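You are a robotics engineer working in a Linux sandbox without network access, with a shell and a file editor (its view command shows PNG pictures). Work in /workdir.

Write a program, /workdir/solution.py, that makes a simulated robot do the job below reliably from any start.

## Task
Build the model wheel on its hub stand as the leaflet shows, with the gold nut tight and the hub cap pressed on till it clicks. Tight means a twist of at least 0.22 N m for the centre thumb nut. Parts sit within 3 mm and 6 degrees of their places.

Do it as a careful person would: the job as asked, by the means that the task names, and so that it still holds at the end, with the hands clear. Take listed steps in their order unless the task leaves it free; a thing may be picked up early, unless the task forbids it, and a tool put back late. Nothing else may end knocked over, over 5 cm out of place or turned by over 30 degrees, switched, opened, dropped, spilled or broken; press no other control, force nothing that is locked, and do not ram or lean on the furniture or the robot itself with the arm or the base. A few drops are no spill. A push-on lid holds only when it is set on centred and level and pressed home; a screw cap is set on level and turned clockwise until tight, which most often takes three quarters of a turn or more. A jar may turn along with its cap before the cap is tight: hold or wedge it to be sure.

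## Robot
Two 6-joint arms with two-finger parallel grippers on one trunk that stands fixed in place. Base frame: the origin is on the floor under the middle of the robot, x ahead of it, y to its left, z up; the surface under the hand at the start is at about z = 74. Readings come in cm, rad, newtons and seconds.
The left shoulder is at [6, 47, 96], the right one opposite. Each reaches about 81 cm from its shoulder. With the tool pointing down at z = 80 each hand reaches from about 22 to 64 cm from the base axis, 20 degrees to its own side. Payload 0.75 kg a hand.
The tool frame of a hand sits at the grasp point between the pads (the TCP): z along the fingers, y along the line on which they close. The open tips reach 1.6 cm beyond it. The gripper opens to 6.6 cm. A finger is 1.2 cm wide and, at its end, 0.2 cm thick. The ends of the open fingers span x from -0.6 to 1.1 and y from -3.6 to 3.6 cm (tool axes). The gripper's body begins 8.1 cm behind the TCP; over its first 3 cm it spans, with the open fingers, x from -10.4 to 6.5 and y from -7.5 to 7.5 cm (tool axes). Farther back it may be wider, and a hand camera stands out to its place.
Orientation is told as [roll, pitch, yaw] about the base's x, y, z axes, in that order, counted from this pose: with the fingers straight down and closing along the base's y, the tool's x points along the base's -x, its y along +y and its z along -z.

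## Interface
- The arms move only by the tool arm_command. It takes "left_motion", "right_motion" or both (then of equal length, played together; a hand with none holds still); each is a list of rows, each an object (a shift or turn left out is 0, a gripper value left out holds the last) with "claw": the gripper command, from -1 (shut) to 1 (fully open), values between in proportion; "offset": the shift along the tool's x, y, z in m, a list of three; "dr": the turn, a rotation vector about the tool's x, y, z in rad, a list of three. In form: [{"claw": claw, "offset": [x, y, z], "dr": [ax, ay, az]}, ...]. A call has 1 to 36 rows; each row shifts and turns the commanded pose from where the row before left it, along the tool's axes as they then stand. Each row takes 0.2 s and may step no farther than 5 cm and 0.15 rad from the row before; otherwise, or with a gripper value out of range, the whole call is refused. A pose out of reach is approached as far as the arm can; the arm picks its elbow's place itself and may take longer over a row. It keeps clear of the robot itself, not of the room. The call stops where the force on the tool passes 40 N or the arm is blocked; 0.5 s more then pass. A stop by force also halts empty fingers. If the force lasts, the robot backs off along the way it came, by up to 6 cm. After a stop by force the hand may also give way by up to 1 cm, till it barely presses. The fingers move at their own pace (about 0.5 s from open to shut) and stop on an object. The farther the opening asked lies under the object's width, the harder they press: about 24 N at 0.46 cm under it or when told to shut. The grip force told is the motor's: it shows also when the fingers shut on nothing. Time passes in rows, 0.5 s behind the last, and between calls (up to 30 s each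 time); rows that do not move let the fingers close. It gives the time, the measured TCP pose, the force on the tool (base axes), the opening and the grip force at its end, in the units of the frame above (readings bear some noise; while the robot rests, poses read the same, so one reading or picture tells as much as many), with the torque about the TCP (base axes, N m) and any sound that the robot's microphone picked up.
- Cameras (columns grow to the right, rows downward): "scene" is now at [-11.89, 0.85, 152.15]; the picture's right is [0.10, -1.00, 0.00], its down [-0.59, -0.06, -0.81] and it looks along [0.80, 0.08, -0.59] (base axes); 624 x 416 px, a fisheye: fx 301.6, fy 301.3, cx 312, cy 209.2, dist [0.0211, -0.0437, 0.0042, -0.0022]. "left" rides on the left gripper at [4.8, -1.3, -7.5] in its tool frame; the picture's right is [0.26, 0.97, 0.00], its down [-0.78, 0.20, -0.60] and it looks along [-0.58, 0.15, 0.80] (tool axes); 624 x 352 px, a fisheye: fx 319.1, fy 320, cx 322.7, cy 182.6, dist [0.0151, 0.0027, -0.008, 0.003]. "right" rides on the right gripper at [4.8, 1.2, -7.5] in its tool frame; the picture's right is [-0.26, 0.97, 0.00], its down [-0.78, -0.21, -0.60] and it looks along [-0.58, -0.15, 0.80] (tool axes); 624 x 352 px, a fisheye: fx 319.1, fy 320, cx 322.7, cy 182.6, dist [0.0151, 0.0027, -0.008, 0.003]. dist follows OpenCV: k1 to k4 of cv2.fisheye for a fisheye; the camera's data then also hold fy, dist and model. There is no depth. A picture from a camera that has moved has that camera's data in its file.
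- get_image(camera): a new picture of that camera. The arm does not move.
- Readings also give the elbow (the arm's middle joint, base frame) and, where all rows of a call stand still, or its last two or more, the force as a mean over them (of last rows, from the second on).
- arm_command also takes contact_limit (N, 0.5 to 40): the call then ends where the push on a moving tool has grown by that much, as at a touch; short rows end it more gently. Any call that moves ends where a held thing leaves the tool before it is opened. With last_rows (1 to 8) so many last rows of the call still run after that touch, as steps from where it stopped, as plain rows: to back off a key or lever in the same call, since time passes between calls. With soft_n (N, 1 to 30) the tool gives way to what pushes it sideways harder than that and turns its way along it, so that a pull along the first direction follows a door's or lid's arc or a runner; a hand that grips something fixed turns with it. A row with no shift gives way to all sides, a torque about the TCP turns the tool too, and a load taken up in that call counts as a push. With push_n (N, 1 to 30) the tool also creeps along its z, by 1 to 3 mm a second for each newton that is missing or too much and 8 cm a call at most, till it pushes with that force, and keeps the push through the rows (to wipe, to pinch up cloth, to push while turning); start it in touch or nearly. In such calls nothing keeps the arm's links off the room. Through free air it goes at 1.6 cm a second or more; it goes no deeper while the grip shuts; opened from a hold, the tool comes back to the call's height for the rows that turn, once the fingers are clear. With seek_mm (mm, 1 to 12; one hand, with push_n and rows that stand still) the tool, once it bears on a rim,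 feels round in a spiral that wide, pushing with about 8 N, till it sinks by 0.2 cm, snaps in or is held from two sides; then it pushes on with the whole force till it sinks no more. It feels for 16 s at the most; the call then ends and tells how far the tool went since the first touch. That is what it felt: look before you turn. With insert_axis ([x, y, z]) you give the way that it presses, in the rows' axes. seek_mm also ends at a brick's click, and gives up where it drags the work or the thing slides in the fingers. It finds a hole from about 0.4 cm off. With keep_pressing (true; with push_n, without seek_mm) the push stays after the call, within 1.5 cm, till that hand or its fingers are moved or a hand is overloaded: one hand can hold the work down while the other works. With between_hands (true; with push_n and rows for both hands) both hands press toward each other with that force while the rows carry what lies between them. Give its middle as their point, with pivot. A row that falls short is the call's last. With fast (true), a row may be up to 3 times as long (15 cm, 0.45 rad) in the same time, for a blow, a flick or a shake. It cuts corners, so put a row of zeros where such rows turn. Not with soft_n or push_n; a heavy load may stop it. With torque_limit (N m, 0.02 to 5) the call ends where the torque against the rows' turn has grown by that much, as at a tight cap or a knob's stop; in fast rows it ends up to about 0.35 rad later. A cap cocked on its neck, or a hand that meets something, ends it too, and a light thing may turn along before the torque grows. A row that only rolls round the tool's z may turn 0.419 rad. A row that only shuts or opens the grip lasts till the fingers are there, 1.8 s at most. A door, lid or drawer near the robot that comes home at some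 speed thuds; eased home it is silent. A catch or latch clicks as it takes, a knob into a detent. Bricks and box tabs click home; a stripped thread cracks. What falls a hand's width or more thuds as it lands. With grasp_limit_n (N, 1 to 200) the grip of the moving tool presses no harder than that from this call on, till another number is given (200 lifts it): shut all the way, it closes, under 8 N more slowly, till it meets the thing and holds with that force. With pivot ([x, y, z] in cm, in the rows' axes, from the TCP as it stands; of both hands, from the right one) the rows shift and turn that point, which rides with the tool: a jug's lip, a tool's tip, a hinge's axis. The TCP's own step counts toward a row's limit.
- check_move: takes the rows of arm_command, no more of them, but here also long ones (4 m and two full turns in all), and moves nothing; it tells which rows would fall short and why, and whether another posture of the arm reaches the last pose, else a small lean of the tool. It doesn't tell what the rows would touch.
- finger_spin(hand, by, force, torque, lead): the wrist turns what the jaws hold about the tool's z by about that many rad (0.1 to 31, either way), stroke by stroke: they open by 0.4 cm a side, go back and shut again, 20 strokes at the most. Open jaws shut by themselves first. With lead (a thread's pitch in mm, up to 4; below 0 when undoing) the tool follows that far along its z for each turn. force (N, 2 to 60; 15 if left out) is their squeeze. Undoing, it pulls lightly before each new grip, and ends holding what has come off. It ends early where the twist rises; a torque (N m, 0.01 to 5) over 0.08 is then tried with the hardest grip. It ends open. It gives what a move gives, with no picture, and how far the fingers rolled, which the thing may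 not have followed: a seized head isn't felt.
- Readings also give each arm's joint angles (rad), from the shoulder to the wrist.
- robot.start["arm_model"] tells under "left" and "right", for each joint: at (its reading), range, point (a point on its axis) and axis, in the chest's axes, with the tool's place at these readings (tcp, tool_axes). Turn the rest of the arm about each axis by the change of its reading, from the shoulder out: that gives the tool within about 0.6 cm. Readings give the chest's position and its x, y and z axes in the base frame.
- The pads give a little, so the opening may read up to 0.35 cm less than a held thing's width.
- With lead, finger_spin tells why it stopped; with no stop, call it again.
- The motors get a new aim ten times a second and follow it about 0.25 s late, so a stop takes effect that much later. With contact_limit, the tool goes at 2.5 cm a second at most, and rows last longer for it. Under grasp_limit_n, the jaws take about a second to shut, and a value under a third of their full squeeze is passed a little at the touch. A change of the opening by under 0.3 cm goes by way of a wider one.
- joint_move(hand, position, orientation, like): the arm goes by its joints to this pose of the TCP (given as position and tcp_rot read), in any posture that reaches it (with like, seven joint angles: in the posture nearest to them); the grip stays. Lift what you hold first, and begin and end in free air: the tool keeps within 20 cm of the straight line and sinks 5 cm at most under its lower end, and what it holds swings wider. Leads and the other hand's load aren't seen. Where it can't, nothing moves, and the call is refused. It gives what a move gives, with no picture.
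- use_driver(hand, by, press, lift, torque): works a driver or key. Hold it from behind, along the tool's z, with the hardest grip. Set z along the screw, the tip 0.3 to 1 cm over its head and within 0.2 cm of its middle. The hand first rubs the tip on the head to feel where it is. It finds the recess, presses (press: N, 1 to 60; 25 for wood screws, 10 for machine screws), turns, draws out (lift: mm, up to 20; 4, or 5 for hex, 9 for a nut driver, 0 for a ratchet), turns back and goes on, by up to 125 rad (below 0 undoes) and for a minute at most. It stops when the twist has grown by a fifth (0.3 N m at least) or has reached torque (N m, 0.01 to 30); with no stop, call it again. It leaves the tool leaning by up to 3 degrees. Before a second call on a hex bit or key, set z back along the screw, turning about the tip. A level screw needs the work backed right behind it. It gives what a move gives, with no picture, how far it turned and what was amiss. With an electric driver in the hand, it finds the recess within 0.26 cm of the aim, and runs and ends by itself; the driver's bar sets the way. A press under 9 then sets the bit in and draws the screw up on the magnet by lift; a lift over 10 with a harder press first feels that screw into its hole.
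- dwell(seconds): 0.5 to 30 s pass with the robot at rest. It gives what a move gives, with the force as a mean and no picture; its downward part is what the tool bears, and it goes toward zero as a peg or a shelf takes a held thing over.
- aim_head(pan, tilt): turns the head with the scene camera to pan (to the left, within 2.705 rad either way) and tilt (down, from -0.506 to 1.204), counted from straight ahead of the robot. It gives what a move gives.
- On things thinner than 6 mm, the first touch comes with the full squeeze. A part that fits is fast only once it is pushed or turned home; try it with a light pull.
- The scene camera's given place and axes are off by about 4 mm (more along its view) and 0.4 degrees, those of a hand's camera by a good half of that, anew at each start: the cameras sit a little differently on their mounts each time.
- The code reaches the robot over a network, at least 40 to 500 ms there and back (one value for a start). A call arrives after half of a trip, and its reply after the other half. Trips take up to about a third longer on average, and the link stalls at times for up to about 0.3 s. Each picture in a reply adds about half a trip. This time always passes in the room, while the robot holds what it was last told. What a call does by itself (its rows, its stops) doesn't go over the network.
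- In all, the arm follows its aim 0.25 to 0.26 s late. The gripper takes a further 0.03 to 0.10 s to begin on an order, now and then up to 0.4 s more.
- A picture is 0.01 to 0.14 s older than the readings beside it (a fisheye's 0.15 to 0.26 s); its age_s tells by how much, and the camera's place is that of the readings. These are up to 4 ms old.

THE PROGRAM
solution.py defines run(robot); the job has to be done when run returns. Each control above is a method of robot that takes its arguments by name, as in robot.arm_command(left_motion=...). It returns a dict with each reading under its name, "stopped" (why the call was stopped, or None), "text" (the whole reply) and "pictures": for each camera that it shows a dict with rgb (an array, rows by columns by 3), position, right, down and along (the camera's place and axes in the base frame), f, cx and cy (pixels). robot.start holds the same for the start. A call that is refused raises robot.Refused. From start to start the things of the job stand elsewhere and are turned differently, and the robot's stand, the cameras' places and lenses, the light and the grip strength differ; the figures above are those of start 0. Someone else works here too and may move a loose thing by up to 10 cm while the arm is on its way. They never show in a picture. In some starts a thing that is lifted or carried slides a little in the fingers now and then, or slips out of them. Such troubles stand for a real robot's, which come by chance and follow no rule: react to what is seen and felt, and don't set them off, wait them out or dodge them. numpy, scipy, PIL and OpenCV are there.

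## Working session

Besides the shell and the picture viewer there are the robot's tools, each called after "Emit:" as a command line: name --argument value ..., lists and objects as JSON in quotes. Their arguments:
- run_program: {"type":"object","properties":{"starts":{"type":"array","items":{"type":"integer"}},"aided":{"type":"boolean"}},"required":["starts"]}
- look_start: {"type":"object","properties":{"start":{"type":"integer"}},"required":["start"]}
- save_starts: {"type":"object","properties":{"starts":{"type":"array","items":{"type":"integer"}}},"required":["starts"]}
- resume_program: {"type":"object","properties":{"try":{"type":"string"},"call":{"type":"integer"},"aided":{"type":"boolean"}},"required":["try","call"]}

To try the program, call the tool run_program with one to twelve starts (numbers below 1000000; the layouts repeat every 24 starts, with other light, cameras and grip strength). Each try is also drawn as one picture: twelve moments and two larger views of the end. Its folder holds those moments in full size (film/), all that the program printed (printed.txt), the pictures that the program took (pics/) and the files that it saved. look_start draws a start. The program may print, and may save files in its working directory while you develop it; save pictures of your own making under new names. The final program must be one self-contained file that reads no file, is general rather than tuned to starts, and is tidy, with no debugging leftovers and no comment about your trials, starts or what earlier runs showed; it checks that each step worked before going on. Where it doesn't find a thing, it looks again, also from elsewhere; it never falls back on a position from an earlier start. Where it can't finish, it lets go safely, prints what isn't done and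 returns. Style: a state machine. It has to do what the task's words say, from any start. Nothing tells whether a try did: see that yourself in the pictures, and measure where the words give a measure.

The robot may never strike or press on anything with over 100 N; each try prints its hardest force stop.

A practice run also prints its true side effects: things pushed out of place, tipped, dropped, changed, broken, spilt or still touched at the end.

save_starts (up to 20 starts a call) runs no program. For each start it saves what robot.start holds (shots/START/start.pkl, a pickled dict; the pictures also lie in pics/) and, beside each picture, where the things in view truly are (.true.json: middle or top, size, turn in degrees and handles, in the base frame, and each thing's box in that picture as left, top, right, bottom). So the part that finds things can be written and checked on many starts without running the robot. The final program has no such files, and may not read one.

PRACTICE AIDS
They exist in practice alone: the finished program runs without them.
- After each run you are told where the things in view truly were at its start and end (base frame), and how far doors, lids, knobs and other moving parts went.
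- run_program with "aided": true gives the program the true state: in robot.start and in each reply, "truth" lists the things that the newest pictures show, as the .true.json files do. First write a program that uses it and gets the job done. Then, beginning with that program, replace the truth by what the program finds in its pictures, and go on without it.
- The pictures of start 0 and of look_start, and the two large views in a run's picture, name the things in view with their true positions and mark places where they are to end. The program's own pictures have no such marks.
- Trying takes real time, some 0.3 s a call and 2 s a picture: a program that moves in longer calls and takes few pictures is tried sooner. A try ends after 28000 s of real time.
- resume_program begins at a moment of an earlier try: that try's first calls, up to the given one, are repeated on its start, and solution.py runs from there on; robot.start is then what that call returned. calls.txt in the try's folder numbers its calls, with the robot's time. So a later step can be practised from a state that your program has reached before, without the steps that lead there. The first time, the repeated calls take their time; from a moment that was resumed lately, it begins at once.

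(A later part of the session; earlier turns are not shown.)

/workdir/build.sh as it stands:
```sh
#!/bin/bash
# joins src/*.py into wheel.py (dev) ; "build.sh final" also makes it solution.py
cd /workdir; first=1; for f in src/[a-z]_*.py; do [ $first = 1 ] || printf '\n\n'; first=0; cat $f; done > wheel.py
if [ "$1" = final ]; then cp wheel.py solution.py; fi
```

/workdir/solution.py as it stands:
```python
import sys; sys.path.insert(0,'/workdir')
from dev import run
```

Emit:
run_program --starts '[48,49,50,51,52,53,54,55,56,57,58,59]' --aided true

```text
start 48: the program ran to its end; ended at 1076 s after 589 calls; force stops 0; side effects: none; picture: runs/014_start48/film.png
truly, at the start (base frame, cm): brake disc middle [52.7, 24.5, 76.0], turned -10.0 degrees; brake caliper middle [38.6, -11.4, 76.4], turned 120.0 degrees; wheel rim middle [54.9, -18.8, 77.0], turned 119.0 degrees; model tyre middle [35.1, 34.2, 76.9], turned 173.0 degrees; spacer collar middle [59.3, 6.0, 75.5], turned 145.0 degrees; spoke insert middle [50.1, -39.3, 76.2], turned -93.0 degrees; spoke insert middle [29.6, -43.0, 75.7], turned 1.0 degrees; spoke insert middle [27.2, -24.3, 75.9], turned -142.0 degrees; spoke insert middle [34.8, -42.7, 75.7], turned 16.0 degrees; spoke insert middle [39.2, -33.8, 76.2], turned -154.0 degrees; centre thumb nut middle [63.6, 18.3, 74.6], turned -162.0 degrees; hub cap middle [31.2, 15.0, 76.0], turned 19.0 degrees; hub stand middle [41.5, 0.5, 79.4], turned -90.0 degrees; wheel board middle [43.5, 0.5, 74.6], turned -90.0 degrees
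truly, at the end (base frame, cm): brake disc middle [41.6, 0.4, 78.2], turned -42.0 degrees; wheel rim middle [41.7, 0.4, 78.8], turned 124.0 degrees; model tyre middle [41.7, 0.5, 79.1], turned 154.0 degrees; spacer collar middle [41.6, 0.4, 80.8], turned 15.0 degrees; spoke insert middle [44.6, -3.8, 80.4], turned -56.0 degrees; spoke insert middle [36.8, 2.2, 80.4], turned 160.0 degrees; spoke insert middle [46.6, 1.9, 80.4], turned 16.0 degrees; spoke insert middle [41.8, 5.5, 80.4], turned 88.0 degrees; spoke insert middle [38.6, -3.5, 80.4], turned -128.0 degrees; centre thumb nut middle [41.7, 0.4, 81.9], turned 160.0 degrees; hub cap middle [41.7, 0.4, 83.5], turned 32.0 degrees
The wheel is built; the nut was tightened with 0.35 N m and the cap clicked.

start 49: the program ran to its end; ended at 1026 s after 486 calls; force stops 0; side effects: none; picture: runs/014_start49/film.png
truly, at the start (base frame, cm): brake disc middle [56.5, 19.7, 76.0], turned 3.0 degrees; brake caliper middle [54.9, 7.8, 76.4], turned -85.0 degrees; wheel rim middle [50.0, -20.0, 77.0], turned -90.0 degrees; model tyre middle [35.4, 35.7, 76.9], turned -93.0 degrees; spacer collar middle [52.5, 29.0, 75.6], turned 95.0 degrees; spoke insert middle [35.6, 14.1, 76.2], turned -8.0 degrees; spoke insert middle [31.4, -25.3, 76.2], turned 82.0 degrees; spoke insert middle [31.3, -43.5, 75.0], turned 67.0 degrees; spoke insert middle [26.7, -17.8, 75.6], turned 178.0 degrees; spoke insert middle [50.6, -35.3, 76.2], turned 47.0 degrees; centre thumb nut middle [29.3, 15.5, 75.8], turned -71.0 degrees; hub cap middle [61.5, 11.6, 74.8], turned -131.0 degrees; hub stand middle [41.5, 0.5, 79.4], turned -90.0 degrees; wheel board middle [43.5, 0.5, 74.6], turned -90.0 degrees
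truly, at the end (base frame, cm): brake disc middle [41.6, 0.3, 78.2], turned -28.0 degrees; wheel rim middle [41.6, 0.4, 78.8], turned -91.0 degrees; model tyre middle [41.6, 0.4, 79.1], turned -109.0 degrees; spacer collar middle [41.6, 0.4, 80.8], turned 64.0 degrees; spoke insert middle [36.8, 2.0, 80.4], turned 162.0 degrees; spoke insert middle [38.6, -3.6, 80.4], turned -127.0 degrees; spoke insert middle [46.5, 2.0, 80.4], turned 18.0 degrees; spoke insert middle [41.7, 5.5, 80.4], turned 89.0 degrees; spoke insert middle [44.5, -3.8, 80.4], turned -55.0 degrees; centre thumb nut middle [41.6, 0.4, 81.9], turned -157.0 degrees; hub cap middle [41.6, 0.4, 83.5], turned -144.0 degrees
The wheel is built; the nut was tightened with 0.35 N m and the cap clicked.

start 50: the program ran to its end; ended at 1082 s after 514 calls; force stops 0; side effects: none; picture: runs/014_start50/film.png
truly, at the start (base frame, cm): brake disc middle [56.4, 28.5, 76.0], turned 92.0 degrees; brake caliper middle [29.5, 14.7, 76.4], turned -22.0 degrees; wheel rim middle [50.0, -20.0, 77.0], turned -90.0 degrees; model tyre middle [39.0, 31.0, 76.9], turned -90.0 degrees; spacer collar middle [63.4, 5.0, 74.4], turned 100.0 degrees; spoke insert middle [54.2, -7.0, 76.2], turned -175.0 degrees; spoke insert middle [30.1, -0.4, 76.2], turned -173.0 degrees; spoke insert middle [50.1, -33.4, 76.2], turned 26.0 degrees; spoke insert middle [29.5, -20.9, 76.2], turned 96.0 degrees; spoke insert middle [39.8, -36.2, 76.2], turned -17.0 degrees; centre thumb nut middle [63.0, -8.7, 74.6], turned -68.0 degrees; hub stand middle [41.5, 0.5, 79.4], turned -90.0 degrees; wheel board middle [43.5, 0.5, 74.6], turned -90.0 degrees
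truly, at the end (base frame, cm): brake disc middle [41.7, 0.4, 78.2], turned 60.0 degrees; wheel rim middle [41.6, 0.4, 78.8], turned -91.0 degrees; model tyre middle [41.6, 0.4, 79.1], turned -110.0 degrees; spacer collar middle [41.6, 0.4, 80.8], turned 159.0 degrees; spoke insert middle [36.8, 2.1, 80.4], turned 161.0 degrees; spoke insert middle [38.6, -3.6, 80.4], turned -127.0 degrees; spoke insert middle [41.7, 5.5, 80.4], turned 89.0 degrees; spoke insert middle [44.6, -3.8, 80.4], turned -55.0 degrees; spoke insert middle [46.5, 1.9, 80.4], turned 17.0 degrees; centre thumb nut middle [41.6, 0.4, 81.9], turned -33.0 degrees; hub cap middle [41.6, 0.4, 83.5], turned -62.0 degrees
The wheel is built; the nut was tightened with 0.37 N m and the cap clicked.

start 51: the program ran to its end; ended at 977 s after 519 calls; force stops 0; side effects: none; picture: runs/014_start51/film.png
truly, at the start (base frame, cm): brake disc middle [50.4, 4.1, 76.0], turned 94.0 degrees; brake caliper middle [33.2, -10.4, 76.4], turned 41.0 degrees; wheel rim middle [62.0, -27.6, 77.0], turned -90.0 degrees; model tyre middle [45.5, 30.6, 76.9], turned 177.0 degrees; spacer collar middle [58.2, 14.0, 75.6], turned 98.0 degrees; spoke insert middle [60.7, -7.8, 76.2], turned 130.0 degrees; spoke insert middle [30.5, -24.3, 75.0], turned 179.0 degrees; spoke insert middle [30.8, -35.4, 75.0], turned -7.0 degrees; spoke insert middle [42.4, -26.6, 76.2], turned -83.0 degrees; spoke insert middle [46.4, -39.1, 76.2], turned 75.0 degrees; centre thumb nut middle [62.0, 5.3, 75.8], turned -25.0 degrees; hub cap middle [52.8, -49.6, 76.0], turned 91.0 degrees; hub stand middle [46.5, -9.5, 79.4], turned -90.0 degrees; wheel board middle [48.5, -9.5, 74.6], turned -90.0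 degrees
truly, at the end (base frame, cm): brake disc middle [46.6, -9.3, 78.2], turned 49.0 degrees; wheel rim middle [46.6, -9.3, 78.8], turned -18.0 degrees; model tyre middle [46.6, -9.2, 79.1], turned 24.0 degrees; spacer collar middle [46.6, -9.4, 80.8], turned 6.0 degrees; spoke insert middle [51.5, -7.6, 80.4], turned 18.0 degrees; spoke insert middle [46.6, -4.1, 80.4], turned 89.0 degrees; spoke insert middle [41.8, -7.7, 80.4], turned 161.0 degrees; spoke insert middle [43.6, -13.3, 80.4], turned -126.0 degrees; spoke insert middle [49.6, -13.4, 80.4], turned -54.0 degrees; centre thumb nut middle [46.6, -9.3, 81.9], turned -60.0 degrees; hub cap middle [46.6, -9.3, 83.5], turned 134.0 degrees
The wheel is built; the nut was tightened with 0.31 N m and the cap clicked.

start 52: the program ran to its end; ended at 1017 s after 573 calls; force stops 0; side effects: none; picture: runs/014_start52/film.png
truly, at the start (base frame, cm): brake disc middle [61.8, 19.0, 76.0], turned 123.0 degrees; brake caliper middle [37.9, 10.9, 76.4], turned 69.0 degrees; wheel rim middle [55.0, -25.0, 77.0], turned -90.0 degrees; model tyre middle [43.3, 30.0, 76.9], turned 81.0 degrees; spacer collar middle [63.4, 8.6, 75.6], turned -41.0 degrees; spoke insert middle [30.5, -17.1, 75.0], turned -21.0 degrees; spoke insert middle [34.4, -25.8, 76.2], turned 105.0 degrees; spoke insert middle [32.3, -34.4, 76.0], turned -32.0 degrees; spoke insert middle [37.5, -44.7, 76.2], turned 86.0 degrees; spoke insert middle [41.6, -17.6, 76.2], turned 74.0 degrees; centre thumb nut middle [53.3, 7.4, 75.8], turned 155.0 degrees; hub cap middle [63.1, -7.7, 76.0], turned -139.0 degrees; hub stand middle [46.5, -4.5, 79.4], turned -90.0 degrees; wheel board middle [48.5, -4.5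, 74.6], turned -90.0 degrees
truly, at the end (base frame, cm): brake disc middle [46.4, -4.6, 78.2], turned 134.0 degrees; brake caliper middle [42.4, -7.4, 77.6], turned -144.0 degrees; wheel rim middle [46.4, -4.5, 78.8], turned -92.0 degrees; model tyre middle [46.4, -4.5, 79.1], turned 122.0 degrees; spacer collar middle [46.4, -4.5, 80.8], turned -87.0 degrees; spoke insert middle [43.3, -8.5, 80.4], turned -128.0 degrees; spoke insert middle [49.3, -8.8, 80.4], turned -57.0 degrees; spoke insert middle [51.3, -3.1, 80.4], turned 15.0 degrees; spoke insert middle [46.7, 0.6, 80.4], turned 88.0 degrees; spoke insert middle [41.6, -2.7, 80.4], turned 160.0 degrees; centre thumb nut middle [46.4, -4.5, 81.9], turned 143.0 degrees; hub cap middle [46.4, -4.5, 83.5], turned 178.0 degrees
The wheel is built; the nut was tightened with 0.34 N m and the cap clicked.

start 53: the program ran to its end; ended at 912 s after 516 calls; force stops 0; side effects: none; picture: runs/014_start53/film.png
truly, at the start (base frame, cm): brake disc middle [54.7, 21.0, 76.0], turned -6.0 degrees; brake caliper middle [31.2, 11.9, 76.4], turned 97.0 degrees; wheel rim middle [51.4, -19.3, 77.0], turned 75.0 degrees; model tyre middle [36.1, 39.5, 76.9], turned -12.0 degrees; spacer collar middle [54.0, 0.9, 75.6], turned 85.0 degrees; spoke insert middle [33.7, -12.1, 76.2], turned 37.0 degrees; spoke insert middle [32.7, -41.7, 75.7], turned 105.0 degrees; spoke insert middle [37.2, -22.4, 76.2], turned -146.0 degrees; spoke insert middle [26.1, -30.4, 75.0], turned 11.0 degrees; spoke insert middle [51.5, -39.3, 76.2], turned -103.0 degrees; centre thumb nut middle [64.2, 7.2, 74.6], turned -45.0 degrees; hub cap middle [39.2, -31.6, 76.0], turned -49.0 degrees; hub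 stand middle [41.5, 0.5, 79.4], turned -90.0 degrees; wheel board middle [43.5, 0.5, 74.6], turned -90.0 degrees
truly, at the end (base frame, cm): brake disc middle [41.6, 0.5, 78.2], turned -37.0 degrees; wheel rim middle [41.6, 0.5, 78.8], turned 123.0 degrees; model tyre middle [41.5, 0.5, 79.1], turned -72.0 degrees; spacer collar middle [41.6, 0.4, 80.8], turned 118.0 degrees; spoke insert middle [44.5, -3.8, 80.4], turned -57.0 degrees; spoke insert middle [46.5, 1.8, 80.4], turned 15.0 degrees; spoke insert middle [38.4, -3.5, 80.4], turned -129.0 degrees; spoke insert middle [41.8, 5.5, 80.4], turned 87.0 degrees; spoke insert middle [36.8, 2.4, 80.4], turned 159.0 degrees; centre thumb nut middle [41.5, 0.5, 81.9], turned -51.0 degrees; hub cap middle [41.5, 0.5, 83.5], turned -80.0 degrees
The wheel is built; the nut was tightened with 0.32 N m and the cap clicked.

start 54: the program ran to its end; ended at 1512 s after 891 calls; force stops 0; side effects: none; picture: runs/014_start54/film.png
truly, at the start (base frame, cm): brake disc middle [68.9, 18.0, 76.0], turned 28.0 degrees; brake caliper middle [39.4, -2.5, 76.4], turned -1.0 degrees; wheel rim middle [57.8, -25.4, 77.0], turned 2.0 degrees; model tyre middle [45.8, 31.7, 76.9], turned -157.0 degrees; spacer collar middle [35.6, 14.1, 74.4], turned -45.0 degrees; spoke insert middle [42.3, -21.2, 76.2], turned -100.0 degrees; spoke insert middle [34.8, -19.7, 75.0], turned -173.0 degrees; spoke insert middle [37.5, -9.6, 76.1], turned 95.0 degrees; spoke insert middle [47.0, -44.8, 75.0], turned 149.0 degrees; spoke insert middle [57.2, -42.6, 75.7], turned 37.0 degrees; centre thumb nut middle [70.9, -18.5, 74.6], turned 90.0 degrees; hub cap middle [38.4, -26.6, 76.0], turned 176.0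 degrees; hub stand middle [51.5, 0.5, 79.4], turned -90.0 degrees; wheel board middle [53.5, 0.5, 74.6], turned -90.0 degrees
truly, at the end (base frame, cm): brake disc middle [50.5, 1.7, 78.2], turned 11.0 degrees; wheel rim middle [50.5, 1.7, 78.8], turned 40.0 degrees; model tyre middle [50.5, 1.7, 79.1], turned 114.0 degrees; spacer collar middle [50.5, 1.6, 80.8], turned -125.0 degrees; spoke insert middle [46.6, -1.5, 80.4], turned -140.0 degrees; spoke insert middle [51.7, 6.6, 80.4], turned 76.0 degrees; spoke insert middle [46.2, 4.4, 80.4], turned 148.0 degrees; spoke insert middle [55.6, 2.0, 80.4], turned 4.0 degrees; spoke insert middle [52.5, -3.1, 80.4], turned -67.0 degrees; centre thumb nut middle [50.4, 1.7, 81.9], turned 55.0 degrees; hub cap middle [38.4, -26.6, 76.0], turned 176.0 degrees; hub stand middle [50.4, 1.7, 79.4], turned -101.0 degrees; wheel board middle [53.5, 0.5, 74.6], turned -90.0 degrees
capped

start 55: the program ran to its end; ended at 1080 s after 604 calls; force stops 0; side effects: none; picture: runs/014_start55/film.png
truly, at the start (base frame, cm): brake disc middle [61.6, 19.5, 76.0], turned 79.0 degrees; brake caliper middle [52.3, 11.1, 76.4], turned 114.0 degrees; wheel rim middle [54.3, -17.1, 77.0], turned -177.0 degrees; model tyre middle [40.1, 31.5, 76.9], turned -14.0 degrees; spacer collar middle [58.4, 29.0, 75.6], turned -48.0 degrees; spoke insert middle [59.3, -3.7, 76.2], turned -77.0 degrees; spoke insert middle [39.4, -28.4, 76.2], turned 77.0 degrees; spoke insert middle [30.9, -13.7, 75.0], turned 159.0 degrees; spoke insert middle [31.8, -38.9, 75.6], turned 176.0 degrees; spoke insert middle [61.3, -30.1, 76.2], turned -79.0 degrees; centre thumb nut middle [30.2, 6.2, 74.6], turned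 20.0 degrees; hub cap middle [35.8, -3.6, 76.0], turned -38.0 degrees; hub stand middle [46.5, 0.5, 79.4], turned -90.0 degrees; wheel board middle [48.5, 0.5, 74.6], turned -90.0 degrees
truly, at the end (base frame, cm): brake disc middle [46.7, 0.2, 78.2], turned 64.0 degrees; wheel rim middle [46.7, 0.2, 78.8], turned -164.0 degrees; model tyre middle [46.7, 0.2, 79.1], turned -2.0 degrees; spacer collar middle [46.7, 0.1, 80.8], turned -79.0 degrees; spoke insert middle [43.6, -3.8, 80.4], turned -128.0 degrees; spoke insert middle [41.8, 1.8, 80.4], turned 160.0 degrees; spoke insert middle [51.6, 1.7, 80.4], turned 16.0 degrees; spoke insert middle [46.9, 5.2, 80.4], turned 89.0 degrees; spoke insert middle [49.6, -4.0, 80.4], turned -56.0 degrees; centre thumb nut middle [46.7, 0.2, 81.9], turned -18.0 degrees; hub cap middle [46.7, 0.2, 83.5], turned -83.0 degrees
The wheel is built; the nut was tightened with 0.32 N m and the cap clicked.

start 56: the program ran to its end; ended at 1139 s after 574 calls; force stops 0; side effects: none; picture: runs/014_start56/film.png
truly, at the start (base frame, cm): brake disc middle [52.0, 19.0, 76.0], turned -90.0 degrees; brake caliper middle [54.3, -7.2, 76.4], turned -131.0 degrees; wheel rim middle [53.5, -19.5, 77.0], turned -166.0 degrees; model tyre middle [39.0, 31.0, 76.9], turned -90.0 degrees; spacer collar middle [37.8, -14.2, 75.6], turned -137.0 degrees; spoke insert middle [55.3, -35.0, 76.2], turned -129.0 degrees; spoke insert middle [40.0, -24.2, 76.2], turned -30.0 degrees; spoke insert middle [32.6, -32.4, 76.2], turned -157.0 degrees; spoke insert middle [35.7, -43.4, 75.0], turned -77.0 degrees; spoke insert middle [42.3, -36.1, 76.2], turned 62.0 degrees; centre thumb nut middle [31.0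, -16.1, 75.8], turned 81.0 degrees; hub cap middle [51.3, 26.8, 76.0], turned -149.0 degrees; hub stand middle [41.5, 0.5, 79.4], turned -90.0 degrees; wheel board middle [43.5, 0.5, 74.6], turned -90.0 degrees
truly, at the end (base frame, cm): brake disc middle [41.6, 0.4, 78.2], turned -110.0 degrees; wheel rim middle [41.6, 0.4, 78.8], turned -163.0 degrees; model tyre middle [41.6, 0.4, 79.1], turned -109.0 degrees; spacer collar middle [41.6, 0.5, 80.8], turned -130.0 degrees; spoke insert middle [36.8, 2.1, 80.4], turned 162.0 degrees; spoke insert middle [38.6, -3.6, 80.4], turned -127.0 degrees; spoke insert middle [41.6, 5.6, 80.4], turned 89.0 degrees; spoke insert middle [46.5, 2.0, 80.4], turned 18.0 degrees; spoke insert middle [44.6, -3.7, 80.4], turned -54.0 degrees; centre thumb nut middle [41.6, 0.4, 81.9], turned -47.0 degrees; hub cap middle [41.6, 0.4, 83.5], turned 179.0 degrees
The wheel is built; the nut was tightened with 0.30 N m and the cap clicked.

start 57: the program ran to its end; ended at 923 s after 545 calls; force stops 0; side effects: none; picture: runs/014_start57/film.png
truly, at the start (base frame, cm): brake disc middle [64.8, 11.7, 75.8], turned -88.0 degrees; brake caliper middle [61.6, -10.1, 76.4], turned -58.0 degrees; wheel rim middle [61.8, -26.1, 77.0], turned -2.0 degrees; model tyre middle [48.7, 34.6, 76.9], turned 146.0 degrees; spacer collar middle [33.1, 8.3, 75.6], turned -108.0 degrees; spoke insert middle [44.0, -18.6, 76.2], turned -64.0 degrees; spoke insert middle [40.9, -42.5, 76.2], turned -179.0 degrees; spoke insert middle [32.0, -32.5, 76.0], turned -114.0 degrees; spoke insert middle [29.8, -21.2, 75.0], turned -169.0 degrees; spoke insert middle [55.0, -44.5, 76.2], turned 12.0 degrees; centre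 thumb nut middle [31.3, -5.2, 75.2], turned -19.0 degrees; hub cap middle [28.9, 0.9, 74.8], turned -173.0 degrees; hub stand middle [46.5, -4.5, 79.4], turned -90.0 degrees; wheel board middle [48.5, -4.5, 74.6], turned -90.0 degrees
truly, at the end (base frame, cm): brake disc middle [46.8, -4.6, 78.2], turned -147.0 degrees; brake caliper middle [42.8, -7.4, 77.6], turned -144.0 degrees; wheel rim middle [46.8, -4.6, 78.8], turned 53.0 degrees; model tyre middle [46.8, -4.5, 79.1], turned 175.0 degrees; spacer collar middle [46.7, -4.6, 80.8], turned -129.0 degrees; spoke insert middle [43.7, -8.6, 80.4], turned -127.0 degrees; spoke insert middle [42.0, -2.9, 80.4], turned 161.0 degrees; spoke insert middle [46.9, 0.5, 80.4], turned 89.0 degrees; spoke insert middle [51.7, -3.0, 80.4], turned 17.0 degrees; spoke insert middle [49.7, -8.8, 80.4], turned -55.0 degrees; centre thumb nut middle [46.7, -4.5, 81.9], turned -138.0 degrees; hub cap middle [46.7, -4.5, 83.5], turned 51.0 degrees
The wheel is built; the nut was tightened with 0.32 N m and the cap clicked.

start 58: the program ran to its end; ended at 1180 s after 611 calls; force stops 0; side effects: none; picture: runs/014_start58/film.png
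truly, at the start (base frame, cm): brake disc middle [50.5, 11.9, 76.0], turned -125.0 degrees; brake caliper middle [30.9, 14.6, 74.8], turned -7.0 degrees; wheel rim middle [61.4, -21.5, 77.0], turned -180.0 degrees; model tyre middle [48.4, 32.6, 76.9], turned 149.0 degrees; spacer collar middle [63.6, 9.0, 75.6], turned -27.0 degrees; spoke insert middle [30.0, -14.8, 75.0], turned -176.0 degrees; spoke insert middle [33.7, 0.7, 76.2], turned -34.0 degrees; spoke insert middle [60.3, -39.4, 76.2], turned 29.0 degrees; spoke insert middle [37.2, -49.9, 75.0], turned 29.0 degrees; spoke insert middle [42.7, -35.7, 76.2], turned -171.0 degrees; centre thumb nut middle [35.3, -23.5, 75.8], turned 28.0 degrees; hub cap middle [44.5, -18.3, 76.0], turned -62.0 degrees; hub stand middle [46.5, -4.5, 79.4], turned -90.0 degrees; wheel board middle [48.5, -4.5, 74.6], turned -90.0 degrees
truly, at the end (base frame, cm): brake disc middle [46.6, -4.4, 78.2], turned -101.0 degrees; brake caliper middle [42.3, -6.9, 77.6], turned -149.0 degrees; wheel rim middle [46.6, -4.4, 78.8], turned -167.0 degrees; model tyre middle [46.6, -4.3, 79.1], turned 172.0 degrees; spacer collar middle [46.6, -4.4, 80.8], turned -15.0 degrees; spoke insert middle [41.8, -2.4, 80.4], turned 158.0 degrees; spoke insert middle [43.3, -8.3, 80.4], turned -130.0 degrees; spoke insert middle [51.6, -3.1, 80.4], turned 13.0 degrees; spoke insert middle [47.1, 0.8, 80.4], turned 85.0 degrees; spoke insert middle [49.3, -8.7, 80.4], turned -60.0 degrees; centre thumb nut middle [46.6, -4.4, 81.9], turned 51.0 degrees; hub cap middle [46.6, -4.4, 83.5], turned -64.0 degrees
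The wheel is built; the nut was tightened with 0.34 N m and the cap clicked.

start 59: the program ran to its end; ended at 1292 s after 691 calls; force stops 0; side effects: none; picture: runs/014_start59/film.png
truly, at the start (base frame, cm): brake disc middle [60.0, 10.3, 76.0], turned 21.0 degrees; brake caliper middle [35.8, 13.5, 76.4], turned -122.0 degrees; wheel rim middle [49.2, -23.2, 77.0], turned 176.0 degrees; model tyre middle [45.4, 34.9, 76.9], turned 161.0 degrees; spacer collar middle [59.7, -7.6, 75.6], turned 42.0 degrees; spoke insert middle [36.0, -18.8, 76.2], turned 50.0 degrees; spoke insert middle [31.6, -26.6, 75.9], turned -71.0 degrees; spoke insert middle [34.1, -9.3, 76.2], turned 167.0 degrees; spoke insert middle [52.3, -48.4, 75.0], turned -90.0 degrees; spoke insert middle [62.5, -30.8, 76.2], turned -37.0 degrees; centre thumb nut middle [46.3, 20.0, 75.8], turned 81.0 degrees; hub cap middle [67.5, -21.3, 74.8], turned -92.0 degrees; hub stand middle [46.5, -4.5, 79.4], turned -90.0 degrees; wheel board middle [48.5, -4.5, 74.6], turned -90.0 degrees
truly, at the end (base frame, cm): brake disc middle [47.1, -4.3, 78.2], turned 3.0 degrees; brake caliper middle [43.2, -7.1, 77.6], turned -145.0 degrees; wheel rim middle [47.2, -4.3, 78.8], turned -165.0 degrees; model tyre middle [47.2, -4.3, 79.1], turned 67.0 degrees; spacer collar middle [47.1, -4.3, 80.8], turned 63.0 degrees; spoke insert middle [42.4, -2.5, 80.4], turned 159.0 degrees; spoke insert middle [47.4, 0.9, 80.4], turned 87.0 degrees; spoke insert middle [43.9, -8.3, 80.4], turned -129.0 degrees; spoke insert middle [52.3, -48.4, 75.0], turned -90.0 degrees; spoke insert middle [52.1, -3.0, 80.4], turned 15.0 degrees; centre thumb nut middle [47.1, -4.3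, 81.9], turned -5.0 degrees; hub cap middle [67.5, -21.3, 74.8], turned -92.0 degrees
Not done: insert, cap
```

```bash
cd /workdir && cat lg.sh && for s in 48 49 50 51 52 53 54 55 56 57 58 59; do echo "== $s"; grep '!!' runs/014_start$s/dev.txt | cut -c1-160; done; ./build.sh final; cp solution.py wheel_fallback.py
```

```text
#!/bin/bash
# lg.sh run from to [all]
awk -v a=$2 -v b=$3 '{n=$1; sub("#","",n); if(n+0>=a && n+0<=b) print}' /workdir/runs/$1/dev.txt | sed 's/cpu.*//; s/; the commanded pose.*//; s/  */ /g; s/\[ /[/g' | if [ "$4" = all ]; then cat; else grep -v " look \| rec "; fi | grep -v "stops so far" | cut -c1-170
== 48
324 616 !! take_nut: the grip on the nut is 1.1 cm wide
527 971 !! carry: the insert sits badly in the fingers
589 1076 !! The wheel is built; the nut was tightened with 0.35 N m and the cap clicked.
== 49
388 830 !! pick: the fingers met something over the insert
486 1026 !! The wheel is built; the nut was tightened with 0.35 N m and the cap clicked.
== 50
514 1081 !! The wheel is built; the nut was tightened with 0.37 N m and the cap clicked.
== 51
82 142 !! pick: the insert doesn't lie as it did
111 189 !! inspect: no insert at the place where it was believed to be
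222 400 !! take_nut: the nut doesn't go down its thread
519 977 !! The wheel is built; the nut was tightened with 0.31 N m and the cap clicked.
== 52
15 32 !! pick: the disc doesn't lie as it did
19 38 !! inspect: no disc at the place where it was believed to be
172 297 !! carry: the spacer sits badly in the fingers
537 959 !! verify: the insert isn't home
573 1017 !! The wheel is built; the nut was tightened with 0.34 N m and the cap clicked.
== 53
516 912 !! The wheel is built; the nut was tightened with 0.32 N m and the cap clicked.
== 54
853 1437 !! carry: the insert sits badly in the fingers
891 1511 !! capped
== 55
43 78 !! pick: the caliper doesn't lie as it did
47 84 !! inspect: no caliper at the place where it was believed to be
516 914 !! carry: the insert sits badly in the fingers
604 1080 !! The wheel is built; the nut was tightened with 0.32 N m and the cap clicked.
== 56
119 228 !! pick: the spacer doesn't lie as it did
123 235 !! inspect: no spacer at the place where it was believed to be
135 260 !! carry: the right arm stopped: stopped in row 8 (right hand): the held thing left the tool; the commanded pose is now the measured one
574 1139 !! The wheel is built; the nut was tightened with 0.30 N m and the cap clicked.
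== 57
206 340 !! release: the right arm stopped: stopped in row 3 (right hand): the held thing left the tool; the commanded pose is now the measured one
545 923 !! The wheel is built; the nut was tightened with 0.32 N m and the cap clicked.
== 58
408 834 !! verify: the insert isn't home
461 935 !! verify: the insert isn't home
611 1180 !! The wheel is built; the nut was tightened with 0.34 N m and the cap clicked.
== 59
170 319 !! pick: the nut doesn't lie as it did
176 330 !! inspect: no nut at the place where it was believed to be
658 1215 !! prepare: no way to take the insert
662 1224 !! prepare: no way to take the insert
666 1233 !! prepare: no way to take the insert
670 1241 !! prepare: no way to take the insert
674 1250 !! prepare: no way to take the insert
678 1259 !! prepare: no way to take the insert
682 1268 !! prepare: no way to take the insert
686 1277 !! prepare: no way to take the insert
690 1286 !! prepare: no way to take the insert
691 1292 !! Not done: insert, cap
```

```bash
cd /workdir && ./lg.sh 014_start54 0 900 | grep -v "take_nut\|turn_nut" | cut -c1-130 | head -220
```

```text
4 8 search None 
8 19 inspect stand stand [52.08 1.33 79.38] seen 0.78 shown 359 tilt 0/0 err [0.58 0.83 -0.02] dyaw 0 
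12 29 inspect disc disc [69.28 18.92 75.99] seen 0.88 shown 249 tilt 0/0 err [0.38 0.92 -0.01] 
12 29 prepare disc left cost 0.9 final 1 open 6.6 skew 0.00 tilt 37 pitch 38 
18 40 pick disc w 4.68 
20 44 carry disc 
29 58 fit disc 
 #38 the left tool went since the first touch: [-0.27, 0.05, -1.78]
 #38 stopped in row 3 (left hand): it sank and bears again, or is held from two sides
39 83 fit disc 
42 88 release disc 
44 92 verify disc 
44 92 accept disc disc [52.07 1.23 78.19] seen 0.90 shown 205 tilt 0/0 err [0.57 0.73 -0.01] | stand [52.11 1.2 79.39] seen 0.75 s
48 98 inspect caliper 5 caliper [40.04 -1.92 76.34] seen 0.86 shown 115 tilt 0/0 err [0.54 0.58 -0.06] dyaw 0 
48 98 prepare caliper 5 right cost 1.1 final 1 open 4.6 skew 0.00 tilt 7 pitch 8 
55 118 pick caliper 5 w 2.76 
57 123 carry caliper 5 
65 134 fit caliper 5 
68 139 release caliper 5 
70 141 verify caliper 5 
70 141 accept caliper 5 caliper [47.84 -2.34 77.53] seen 0.79 shown 100 tilt 0/0 err [0.24 0.06 -0.07] dyaw 1 | stand [51.82 0.51 
74 148 inspect insert 8 insert [37.63 -9.57 76.16] seen 0.86 shown 153 tilt 20/20 err [0.23 0.03 0.06] dyaw 0 
74 148 make_way insert 8 
76 153 inspect rim rim [58.09 -25.41 77.02] seen 0.80 shown 717 tilt 0/0 err [0.29 -0.01 0.02] dyaw -0 
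76 153 prepare rim right cost 0.1 final 1 open 2.5 skew 0.00 tilt 22 pitch 23 
82 164 pick rim w 0.72 
84 167 carry rim 
93 181 fit rim 
96 186 release rim 
98 189 verify rim 
98 189 accept rim rim [51.78 0.51 78.87] seen 0.78 shown 727 tilt 0/0 err [0.18 0.01 0.07] dyaw -0 | stand [51.85 0.53 79.41] seen
98 189 make_way insert 8 
101 196 inspect tyre tyre [46. 31.72 76.92] seen 0.73 shown 501 tilt 1/0 err [0.2 0.02 0.02] 
101 196 prepare tyre left cost 0.2 final 1 open 3.8 skew 0.00 tilt 8 pitch 8 
107 208 pick tyre w 2.11 
109 212 carry tyre 
118 225 fit tyre 
121 230 release tyre 
123 232 verify tyre 
123 232 accept tyre tyre [51.83 0.57 79.13] seen 0.65 shown 395 tilt 1/0 err [0.23 0.07 0.03] | stand [51.84 0.54 79.41] seen 0.80
125 235 inspect spacer 13 spacer [35.83 14.13 74.44] seen 0.92 shown 114 tilt 0/0 err [0.23 0.03 0.04] 
125 235 prepare spacer 13 left cost 0.7 final 1 open 5.4 skew 0.00 tilt 23 pitch 23 
132 250 pick spacer 13 w 3.48 
134 254 carry spacer 13 
146 272 fit spacer 13 
149 278 release spacer 13 
151 279 verify spacer 13 
151 279 accept spacer 13 spacer [51.82 0.44 80.89] seen 0.62 shown 100 tilt 0/0 err [0.22 0.04 0.09] | stand [51.82 0.53 79.42] se
154 288 inspect nut 6 nut [71.18 -18.5 74.64] seen 0.73 shown 122 tilt 0/0 err [0.28 -0. 0.04] dyaw 7 
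154 288 prepare nut 6 right cost 1.8 final 1 open 5.2 skew 0.00 tilt 38 pitch 38 
161 302 pick nut 6 w 3.34 
163 306 carry nut 6 
 #169 the right tool went since the first touch: [-0.57, -0.32, -1.34]
 #169 stopped in row 3 (right hand): it sank and bears again, or is held from two sides
170 322 fit nut 6 
173 328 release nut 6 
175 336 screw nut 6 left pitch 38 7.98..6.13 
 #368 stopped in row 15 (left hand): the torque grew by the amount asked
372 733 screw nut 6 left pitch 30 7.68..6.38 
383 748 twist 0.150 turn 7.126 w 3.31
388 754 twist 0.217 turn 7.029 w 3.34
393 761 twist 0.113 turn 6.936 w 3.36
398 768 twist 0.113 turn 6.847 w 3.38
402 772 tighten nut 6 w 4.68 h 0.01 turn 6.85 
403 776 screw nut 6 left pitch 30 7.70..6.40 
411 786 twist 0.152 turn 7.582 w 3.31
416 793 twist 0.133 turn 7.485 w 3.36
421 800 twist 0.101 turn 7.377 w 3.38
425 804 tighten nut 6 w 4.68 h -0.01 turn 7.38 
426 806 screw nut 6 left pitch 30 7.70..6.40 
434 817 twist 0.063 turn 7.311 w 3.41
439 824 twist -0.021 turn 7.202 w 3.36
444 830 twist -0.019 turn 7.104 w 3.31
449 837 twist 0.019 turn 7.010 w 3.31
454 843 twist 0.123 turn 6.920 w 3.34
459 850 twist 0.121 turn 6.820 w 3.38
464 856 twist 0.086 turn 6.718 w 3.41
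469 863 twist -0.029 turn 6.613 w 3.38
474 869 twist -0.079 turn 6.509 w 3.34
479 876 twist 0.155 turn 6.429 w 3.31
484 882 twist 0.172 turn 6.340 w 3.31
488 886 tighten nut 6 w 4.73 h 0.03 turn 6.37 
489 890 screw nut 6 left pitch 30 7.73..6.42 
498 902 twist 0.263 turn 7.340 w 3.34
503 909 twist 0.178 turn 7.269 w 3.36
508 916 twist 0.161 turn 7.215 w 3.38
512 920 tighten nut 6 w 4.68 h 0.00 turn 7.22 
513 923 screw nut 6 left pitch 30 1.48..0.18 
521 933 twist 0.064 turn 1.380 w 3.38
526 940 twist 0.020 turn 1.271 w 3.36
531 946 twist 0.034 turn 1.174 w 3.31
536 953 twist 0.260 turn 1.095 w 3.31
541 960 twist 0.277 turn 1.038 w 3.34
546 966 twist 0.272 turn 0.983 w 3.36
551 972 twist 0.228 turn 0.928 w 3.36
556 979 twist 0.246 turn 0.883 w 3.36
561 985 twist 0.157 turn 0.817 w 3.34
566 992 twist 0.070 turn 0.761 w 3.31
571 998 twist 0.025 turn 0.705 w 3.26
576 1005 twist 0.123 turn 0.652 w 3.24
580 1009 tighten nut 6 w 4.75 h 0.03 turn 0.72 
581 1013 screw nut 6 left pitch 23 1.52..0.22 
589 1023 twist 0.233 turn 1.064 w 3.34
594 1030 twist 0.265 turn 0.990 w 3.36
599 1036 twist 0.187 turn 0.923 w 3.38
603 1040 tighten nut 6 w 4.68 h 0.03 turn 0.92 
604 1044 screw nut 6 left pitch 23 1.52..0.22 
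612 1054 twist 0.032 turn 1.355 w 3.38
617 1061 twist -0.054 turn 1.240 w 3.36
622 1067 twist 0.122 turn 1.159 w 3.31
627 1074 twist 0.155 turn 1.071 w 3.31
632 1080 twist 0.197 turn 0.980 w 3.31
637 1087 twist 0.162 turn 0.872 w 3.34
642 1093 twist 0.264 turn 0.779 w 3.36
647 1100 twist 0.171 turn 0.710 w 3.36
652 1106 twist 0.163 turn 0.651 w 3.36
657 1113 twist 0.205 turn 0.594 w 3.36
662 1119 twist 0.022 turn 0.515 w 3.31
667 1126 twist 0.072 turn 0.461 w 3.26
671 1130 tighten nut 6 w 4.66 h 0.05 turn 0.44 
672 1134 screw nut 6 left pitch 23 1.53..0.23 
680 1145 twist 0.190 turn 1.332 w 3.31
685 1152 twist 0.164 turn 1.227 w 3.36
690 1158 twist 0.134 turn 1.129 w 3.38
694 1162 tighten nut 6 w 4.68 h 0.03 turn 1.11 
695 1165 screw nut 6 left pitch 23 1.50..0.20 
703 1175 twist 0.104 turn 1.122 w 3.38
708 1182 twist -0.003 turn 1.020 w 3.38
713 1188 twist -0.041 turn 0.917 w 3.34
718 1195 twist 0.130 turn 0.833 w 3.31
723 1202 twist 0.313 turn 0.748 w 3.31
727 1206 tighten nut 6 w 4.70 h 0.02 turn 0.75 
727 1206 accept nut 6 nut [50.62 1.7 82. ] seen 0.67 shown 142 tilt 0/0 err [0.22 -0. 0.1 ] dyaw -2 | stand [50.64 1.71 79.46] see
729 1210 survey nut 6 
729 1210 prepare insert 8 left cost 0.3 final 1 open 2.4 skew 0.00 tilt 26 pitch 15 
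735 1220 pick insert 8 w 0.50 
737 1224 carry insert 8 
746 1237 fit insert 8 
749 1242 release insert 8 
753 1248 verify insert 8 
753 1248 accept insert 8 insert [46.43 4.42 80.49] seen 0.78 shown 118 tilt 0/0 err [0.23 0.02 0.09] dyaw 0 | stand [50.68 1.74 79
756 1256 inspect insert 7 insert [42.58 -21.2 76.22] seen 0.78 shown 152 tilt 0/0 err [0.28 -0. 0.02] dyaw -0 
756 1256 prepare insert 7 right cost 0.3 final 1 open 2.4 skew 0.00 tilt 15 pitch 15 
762 1267 pick insert 7 w 0.48 
764 1270 carry insert 7 
771 1280 fit insert 7 
774 1285 release insert 7 
776 1287 verify insert 7 
776 1287 accept insert 7 insert [46.77 -1.5 80.48] seen 0.72 shown 109 tilt 0/0 err [0.17 -0. 0.08] dyaw 0 | stand [50.68 1.78 79.
778 1290 inspect insert 9 insert [35.01 -19.73 75.01] seen 0.95 shown 125 tilt 0/0 err [0.21 -0.03 0.01] dyaw 0 
778 1290 prepare insert 9 right cost 2.2 final 1 open 2.4 skew 0.00 tilt 45 pitch 45 
784 1304 pick insert 9 w 0.50 
786 1309 carry insert 9 
796 1325 fit insert 9 
799 1330 release insert 9 
801 1333 verify insert 9 
801 1333 accept insert 9 insert [51.98 6.83 80.48] seen 0.61 shown 108 tilt 0/0 err [0.28 0.23 0.08] dyaw -1 | stand [50.67 1.75 7
805 1342 inspect insert 11 insert [57.56 -42.97 75.64] seen 0.73 shown 132 tilt 14/15 err [0.26 -0.07 0.04] dyaw 0 
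805 1342 prepare insert 11 right cost 2.8 final 0 open 2.4 skew 0.00 tilt 14 pitch 0 
811 1355 pick insert 11 w 0.48 
813 1359 carry insert 11 
818 1367 set_down insert 11 
820 1369 inspect insert 11 insert [42.1 -11.92 76.23] seen 0.82 shown 147 tilt 0/0 err [0.3 -0.02 0.03] dyaw 0 
820 1369 prepare insert 11 left cost 0.9 final 1 open 2.4 skew 0.00 tilt 38 pitch 38 
828 1387 pick insert 11 w 0.48 
830 1391 carry insert 11 
837 1402 fit insert 11 
840 1407 release insert 11 
842 1409 verify insert 11 
842 1409 accept insert 11 insert [52.69 -3.06 80.46] seen 0.85 shown 118 tilt 0/0 err [0.29 0.04 0.06] dyaw -0 | stand [50.65 1.79
845 1416 inspect insert 12 insert [47.31 -44.82 75.01] seen 0.68 shown 148 tilt 0/0 err [0.31 -0.02 0.01] dyaw 1 
845 1416 prepare insert 12 right cost 3.2 final 1 open 2.4 skew 0.00 tilt 45 pitch 45 
851 1430 pick insert 12 w 0.50 
853 1437 !! carry: the insert sits badly in the fingers
853 1437 carry insert 12 
854 1439 recover insert 12 
856 1444 carry insert 12 
861 1452 set_down insert 12 
863 1455 inspect insert 12 insert [42.02 -12.04 76.22] seen 0.73 shown 160 tilt 0/0 err [0.22 -0.04 0.02] dyaw -0 
863 1455 prepare insert 12 left cost 1.4 final 1 open 2.4 skew 0.00 tilt 38 pitch 38 
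870 1472 pick insert 12 w 0.48 
872 1477 carry insert 12 
881 1490 fit insert 12 
884 1496 release insert 12 
886 1499 verify insert 12 
886 1499 accept insert 12 insert [55.85 2.02 80.46] seen 0.74 shown 135 tilt 0/0 err [0.25 0.02 0.06] dyaw -0 | stand [50.69 1.72 
891 1511 inspect cap 10 cap [38.64 -26.6 75.99] seen 0.83 shown 69 tilt 0/0 err [0.24 0. -0.01] 
891 1511 !! capped
```

```bash
cd /workdir && ./lg.sh 014_start59 640 700 all | head -40; grep -n "insert" runs/014_start59/dev.txt | grep -E "new|inspect|make_way|prepare" | cut -c1-170 | head -40
```

```text
640 1186 pick insert 10 w 0.51 
642 1189 look insert [52.64 -2.65 83.07] seen 0.76 shown 159 tilt 2/1 err [0.14 0.25 0.07] dyaw 0 off [0.34 -0.3 2.65] 2 w 0.51 wheel 0.61/339
642 1189 carry insert 10 
644 1192 look insert [52.18 -3.04 82. ] seen 0.81 shown 159 tilt 1/2 err [0.18 0.26 0.1 ] dyaw 1 off [-0.28 -0.16 1.57] 1 w 0.51 wheel 0.57/391
649 1199 look insert [52.29 -2.72 80.57] seen 0.83 shown 114 tilt 0/1 err [0.19 0.18 0.07] dyaw 0 off [0.07 -0.04 0.14] 1 w 0.51 wheel 0.54/462
649 1199 fit insert 10 
652 1205 release insert 10 
654 1207 look insert [52.31 -2.73 80.47] seen 0.88 shown 119 tilt 0/0 err [0.21 0.27 0.07] dyaw -0 off [0.06 -0.05 0.04] 0 w 6.60 wheel 0.72/1305
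654 1207 verify insert 10 
654 1207 accept insert 10 insert [52.31 -2.73 80.47] seen 0.88 shown 119 tilt 0/0 err [0.21 0.27 0.07] dyaw -0 | stand [47.32 -4.04 79.45] seen 0.46 shown 24 tilt 0/0 err
656 1211 look insert [52.79 -47.53 76.01] seen 0.49 shown 132 tilt 27/127 err [0.49 0.87 1.01] dyaw 1
656 1211 rec insert 0.76 tilt 162
658 1215 look insert [52.79 -47.53 76.01] seen 0.18 shown 155 tilt 27/127 err [0.49 0.87 1.01] dyaw 1
658 1215 rec insert 0.80 tilt 128
658 1215 inspect insert 11 insert [52.66 -48.34 75.2 ] seen 0.84 shown 123 tilt 128/127 err [0.36 0.06 0.2 ] dyaw 2 
658 1215 !! prepare: no way to take the insert
658 1215 prepare insert 11 
658 1215 recover insert 11 
660 1220 look insert [52.72 -48.34 75.08] seen 0.87 shown 124 tilt 128/127 err [0.42 0.06 0.08] dyaw 1
660 1220 rec insert 0.96 tilt 128
662 1224 look insert [52.73 -48.33 75.05] seen 0.79 shown 129 tilt 129/127 err [0.43 0.07 0.05] dyaw 1
662 1224 rec insert 0.95 tilt 129
662 1224 inspect insert 11 insert [52.76 -48.25 74.91] seen 0.80 shown 135 tilt 130/127 err [0.46 0.15 -0.09] dyaw 1 
662 1224 !! prepare: no way to take the insert
662 1224 prepare insert 11 
662 1224 recover insert 11 
664 1228 look insert [52.76 -48.26 74.92] seen 0.87 shown 131 tilt 130/127 err [0.46 0.14 -0.08] dyaw 1
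664 1228 rec insert 1.00 tilt 130
666 1233 look insert [52.73 -48.31 75.02] seen 0.84 shown 129 tilt 130/127 err [0.43 0.09 0.02] dyaw 1
666 1233 rec insert 0.97 tilt 129
666 1233 inspect insert 11 insert [52.81 -48.4 74.81] seen 0.88 shown 127 tilt 128/127 err [0.51 0. -0.19] dyaw -0 
666 1233 !! prepare: no way to take the insert
666 1233 prepare insert 11 
666 1233 recover insert 11 
668 1237 look insert [52.8 -48.37 74.87] seen 0.87 shown 134 tilt 128/127 err [0.5 0.03 -0.13] dyaw 0
668 1237 rec insert 0.95 tilt 128
670 1241 look insert [52.67 -48.42 74.95] seen 0.91 shown 97 tilt 129/127 err [0.37 -0.02 -0.05] dyaw 1
670 1241 rec insert 0.83 tilt 128
670 1241 inspect insert 11 insert [52.68 -48.43 74.97] seen 0.87 shown 101 tilt 128/127 err [0.38 -0.03 -0.03] dyaw 1 
670 1241 !! prepare: no way to take the insert
41:61 115 inspect insert 7 insert [34.37 -9.18 76.21] seen 0.53 shown 138 tilt 0/0 err [0.27 0.12 0.01] dyaw 0 cpu 2.9
42:61 115 make_way insert 7  cpu 0.6
45:63 120 inspect insert 8 insert [ 36.41 -18.73  76.22] seen 0.81 shown 126 tilt 0/0 err [0.31 0.07 0.02] dyaw 0 cpu 0.5
46:63 120 make_way insert 8  cpu 0.5
71:102 190 make_way insert 7  cpu 0.6
72:102 190 make_way insert 8  cpu 0.5
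254:512 962 prepare insert 7 right cost 0.2 final 1 open 2.4 skew 0.00 tilt 0 pitch 0 cpu 0.6
266:534 999 prepare insert 8 right cost 0.3 final 1 open 2.4 skew 0.00 tilt 8 pitch 7 cpu 0.4
290:574 1074 inspect insert 9 insert [ 31.6  -26.49  75.84] seen 0.78 shown 159 tilt 16/16 err [0.3  0.11 0.04] dyaw 1 cpu 2.6
291:574 1074 prepare insert 9 right cost 0.6 final 1 open 2.4 skew 0.00 tilt 33 pitch 22 cpu 0.3
320:634 1173 inspect insert 10 insert [ 62.99 -30.42  76.21] seen 0.84 shown 140 tilt 0/0 err [0.39 0.28 0.01] dyaw 1 cpu 2.5
321:634 1173 prepare insert 10 right cost 0.5 final 1 open 2.4 skew 0.00 tilt 23 pitch 23 cpu 0.2
337:658 1215 inspect insert 11 insert [ 52.66 -48.34  75.2 ] seen 0.84 shown 123 tilt 128/127 err [0.36 0.06 0.2 ] dyaw 2 cpu 2.5
338:658 1215 !! prepare: no way to take the insert
339:658 1215 prepare insert 11  cpu 0.6
345:662 1224 inspect insert 11 insert [ 52.76 -48.25  74.91] seen 0.80 shown 135 tilt 130/127 err [ 0.46  0.15 -0.09] dyaw 1 cpu 2.6
346:662 1224 !! prepare: no way to take the insert
347:662 1224 prepare insert 11  cpu 0.6
353:666 1233 inspect insert 11 insert [ 52.81 -48.4   74.81] seen 0.88 shown 127 tilt 128/127 err [ 0.51  0.   -0.19] dyaw -0 cpu 2.4
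354:666 1233 !! prepare: no way to take the insert
355:666 1233 prepare insert 11  cpu 0.6
361:670 1241 inspect insert 11 insert [ 52.68 -48.43  74.97] seen 0.87 shown 101 tilt 128/127 err [ 0.38 -0.03 -0.03] dyaw 1 cpu 2.6
362:670 1241 !! prepare: no way to take the insert
363:670 1241 prepare insert 11  cpu 0.6
369:674 1250 inspect insert 11 insert [ 52.85 -48.34  74.77] seen 0.88 shown 121 tilt 129/127 err [ 0.55  0.06 -0.23] dyaw -1 cpu 2.5
370:674 1250 !! prepare: no way to take the insert
371:674 1250 prepare insert 11  cpu 0.6
377:678 1259 inspect insert 11 insert [ 52.74 -48.39  74.89] seen 0.76 shown 127 tilt 129/127 err [ 0.44  0.01 -0.11] dyaw -0 cpu 2.5
378:678 1259 !! prepare: no way to take the insert
379:678 1259 prepare insert 11  cpu 0.6
385:682 1268 inspect insert 11 insert [ 52.82 -48.42  74.89] seen 0.85 shown 119 tilt 127/127 err [ 0.52 -0.02 -0.11] dyaw -0 cpu 2.4
386:682 1268 !! prepare: no way to take the insert
387:682 1268 prepare insert 11  cpu 0.6
393:686 1277 inspect insert 11 insert [ 52.74 -48.35  74.89] seen 0.89 shown 140 tilt 128/127 err [ 0.44  0.05 -0.11] dyaw -1 cpu 2.5
394:686 1277 !! prepare: no way to take the insert
395:686 1277 prepare insert 11  cpu 0.6
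401:690 1286 inspect insert 11 insert [ 52.79 -48.4   74.88] seen 0.77 shown 121 tilt 129/127 err [ 0.49  0.   -0.12] dyaw -1 cpu 2.7
402:690 1286 !! prepare: no way to take the insert
403:690 1286 prepare insert 11  cpu 0.6
```

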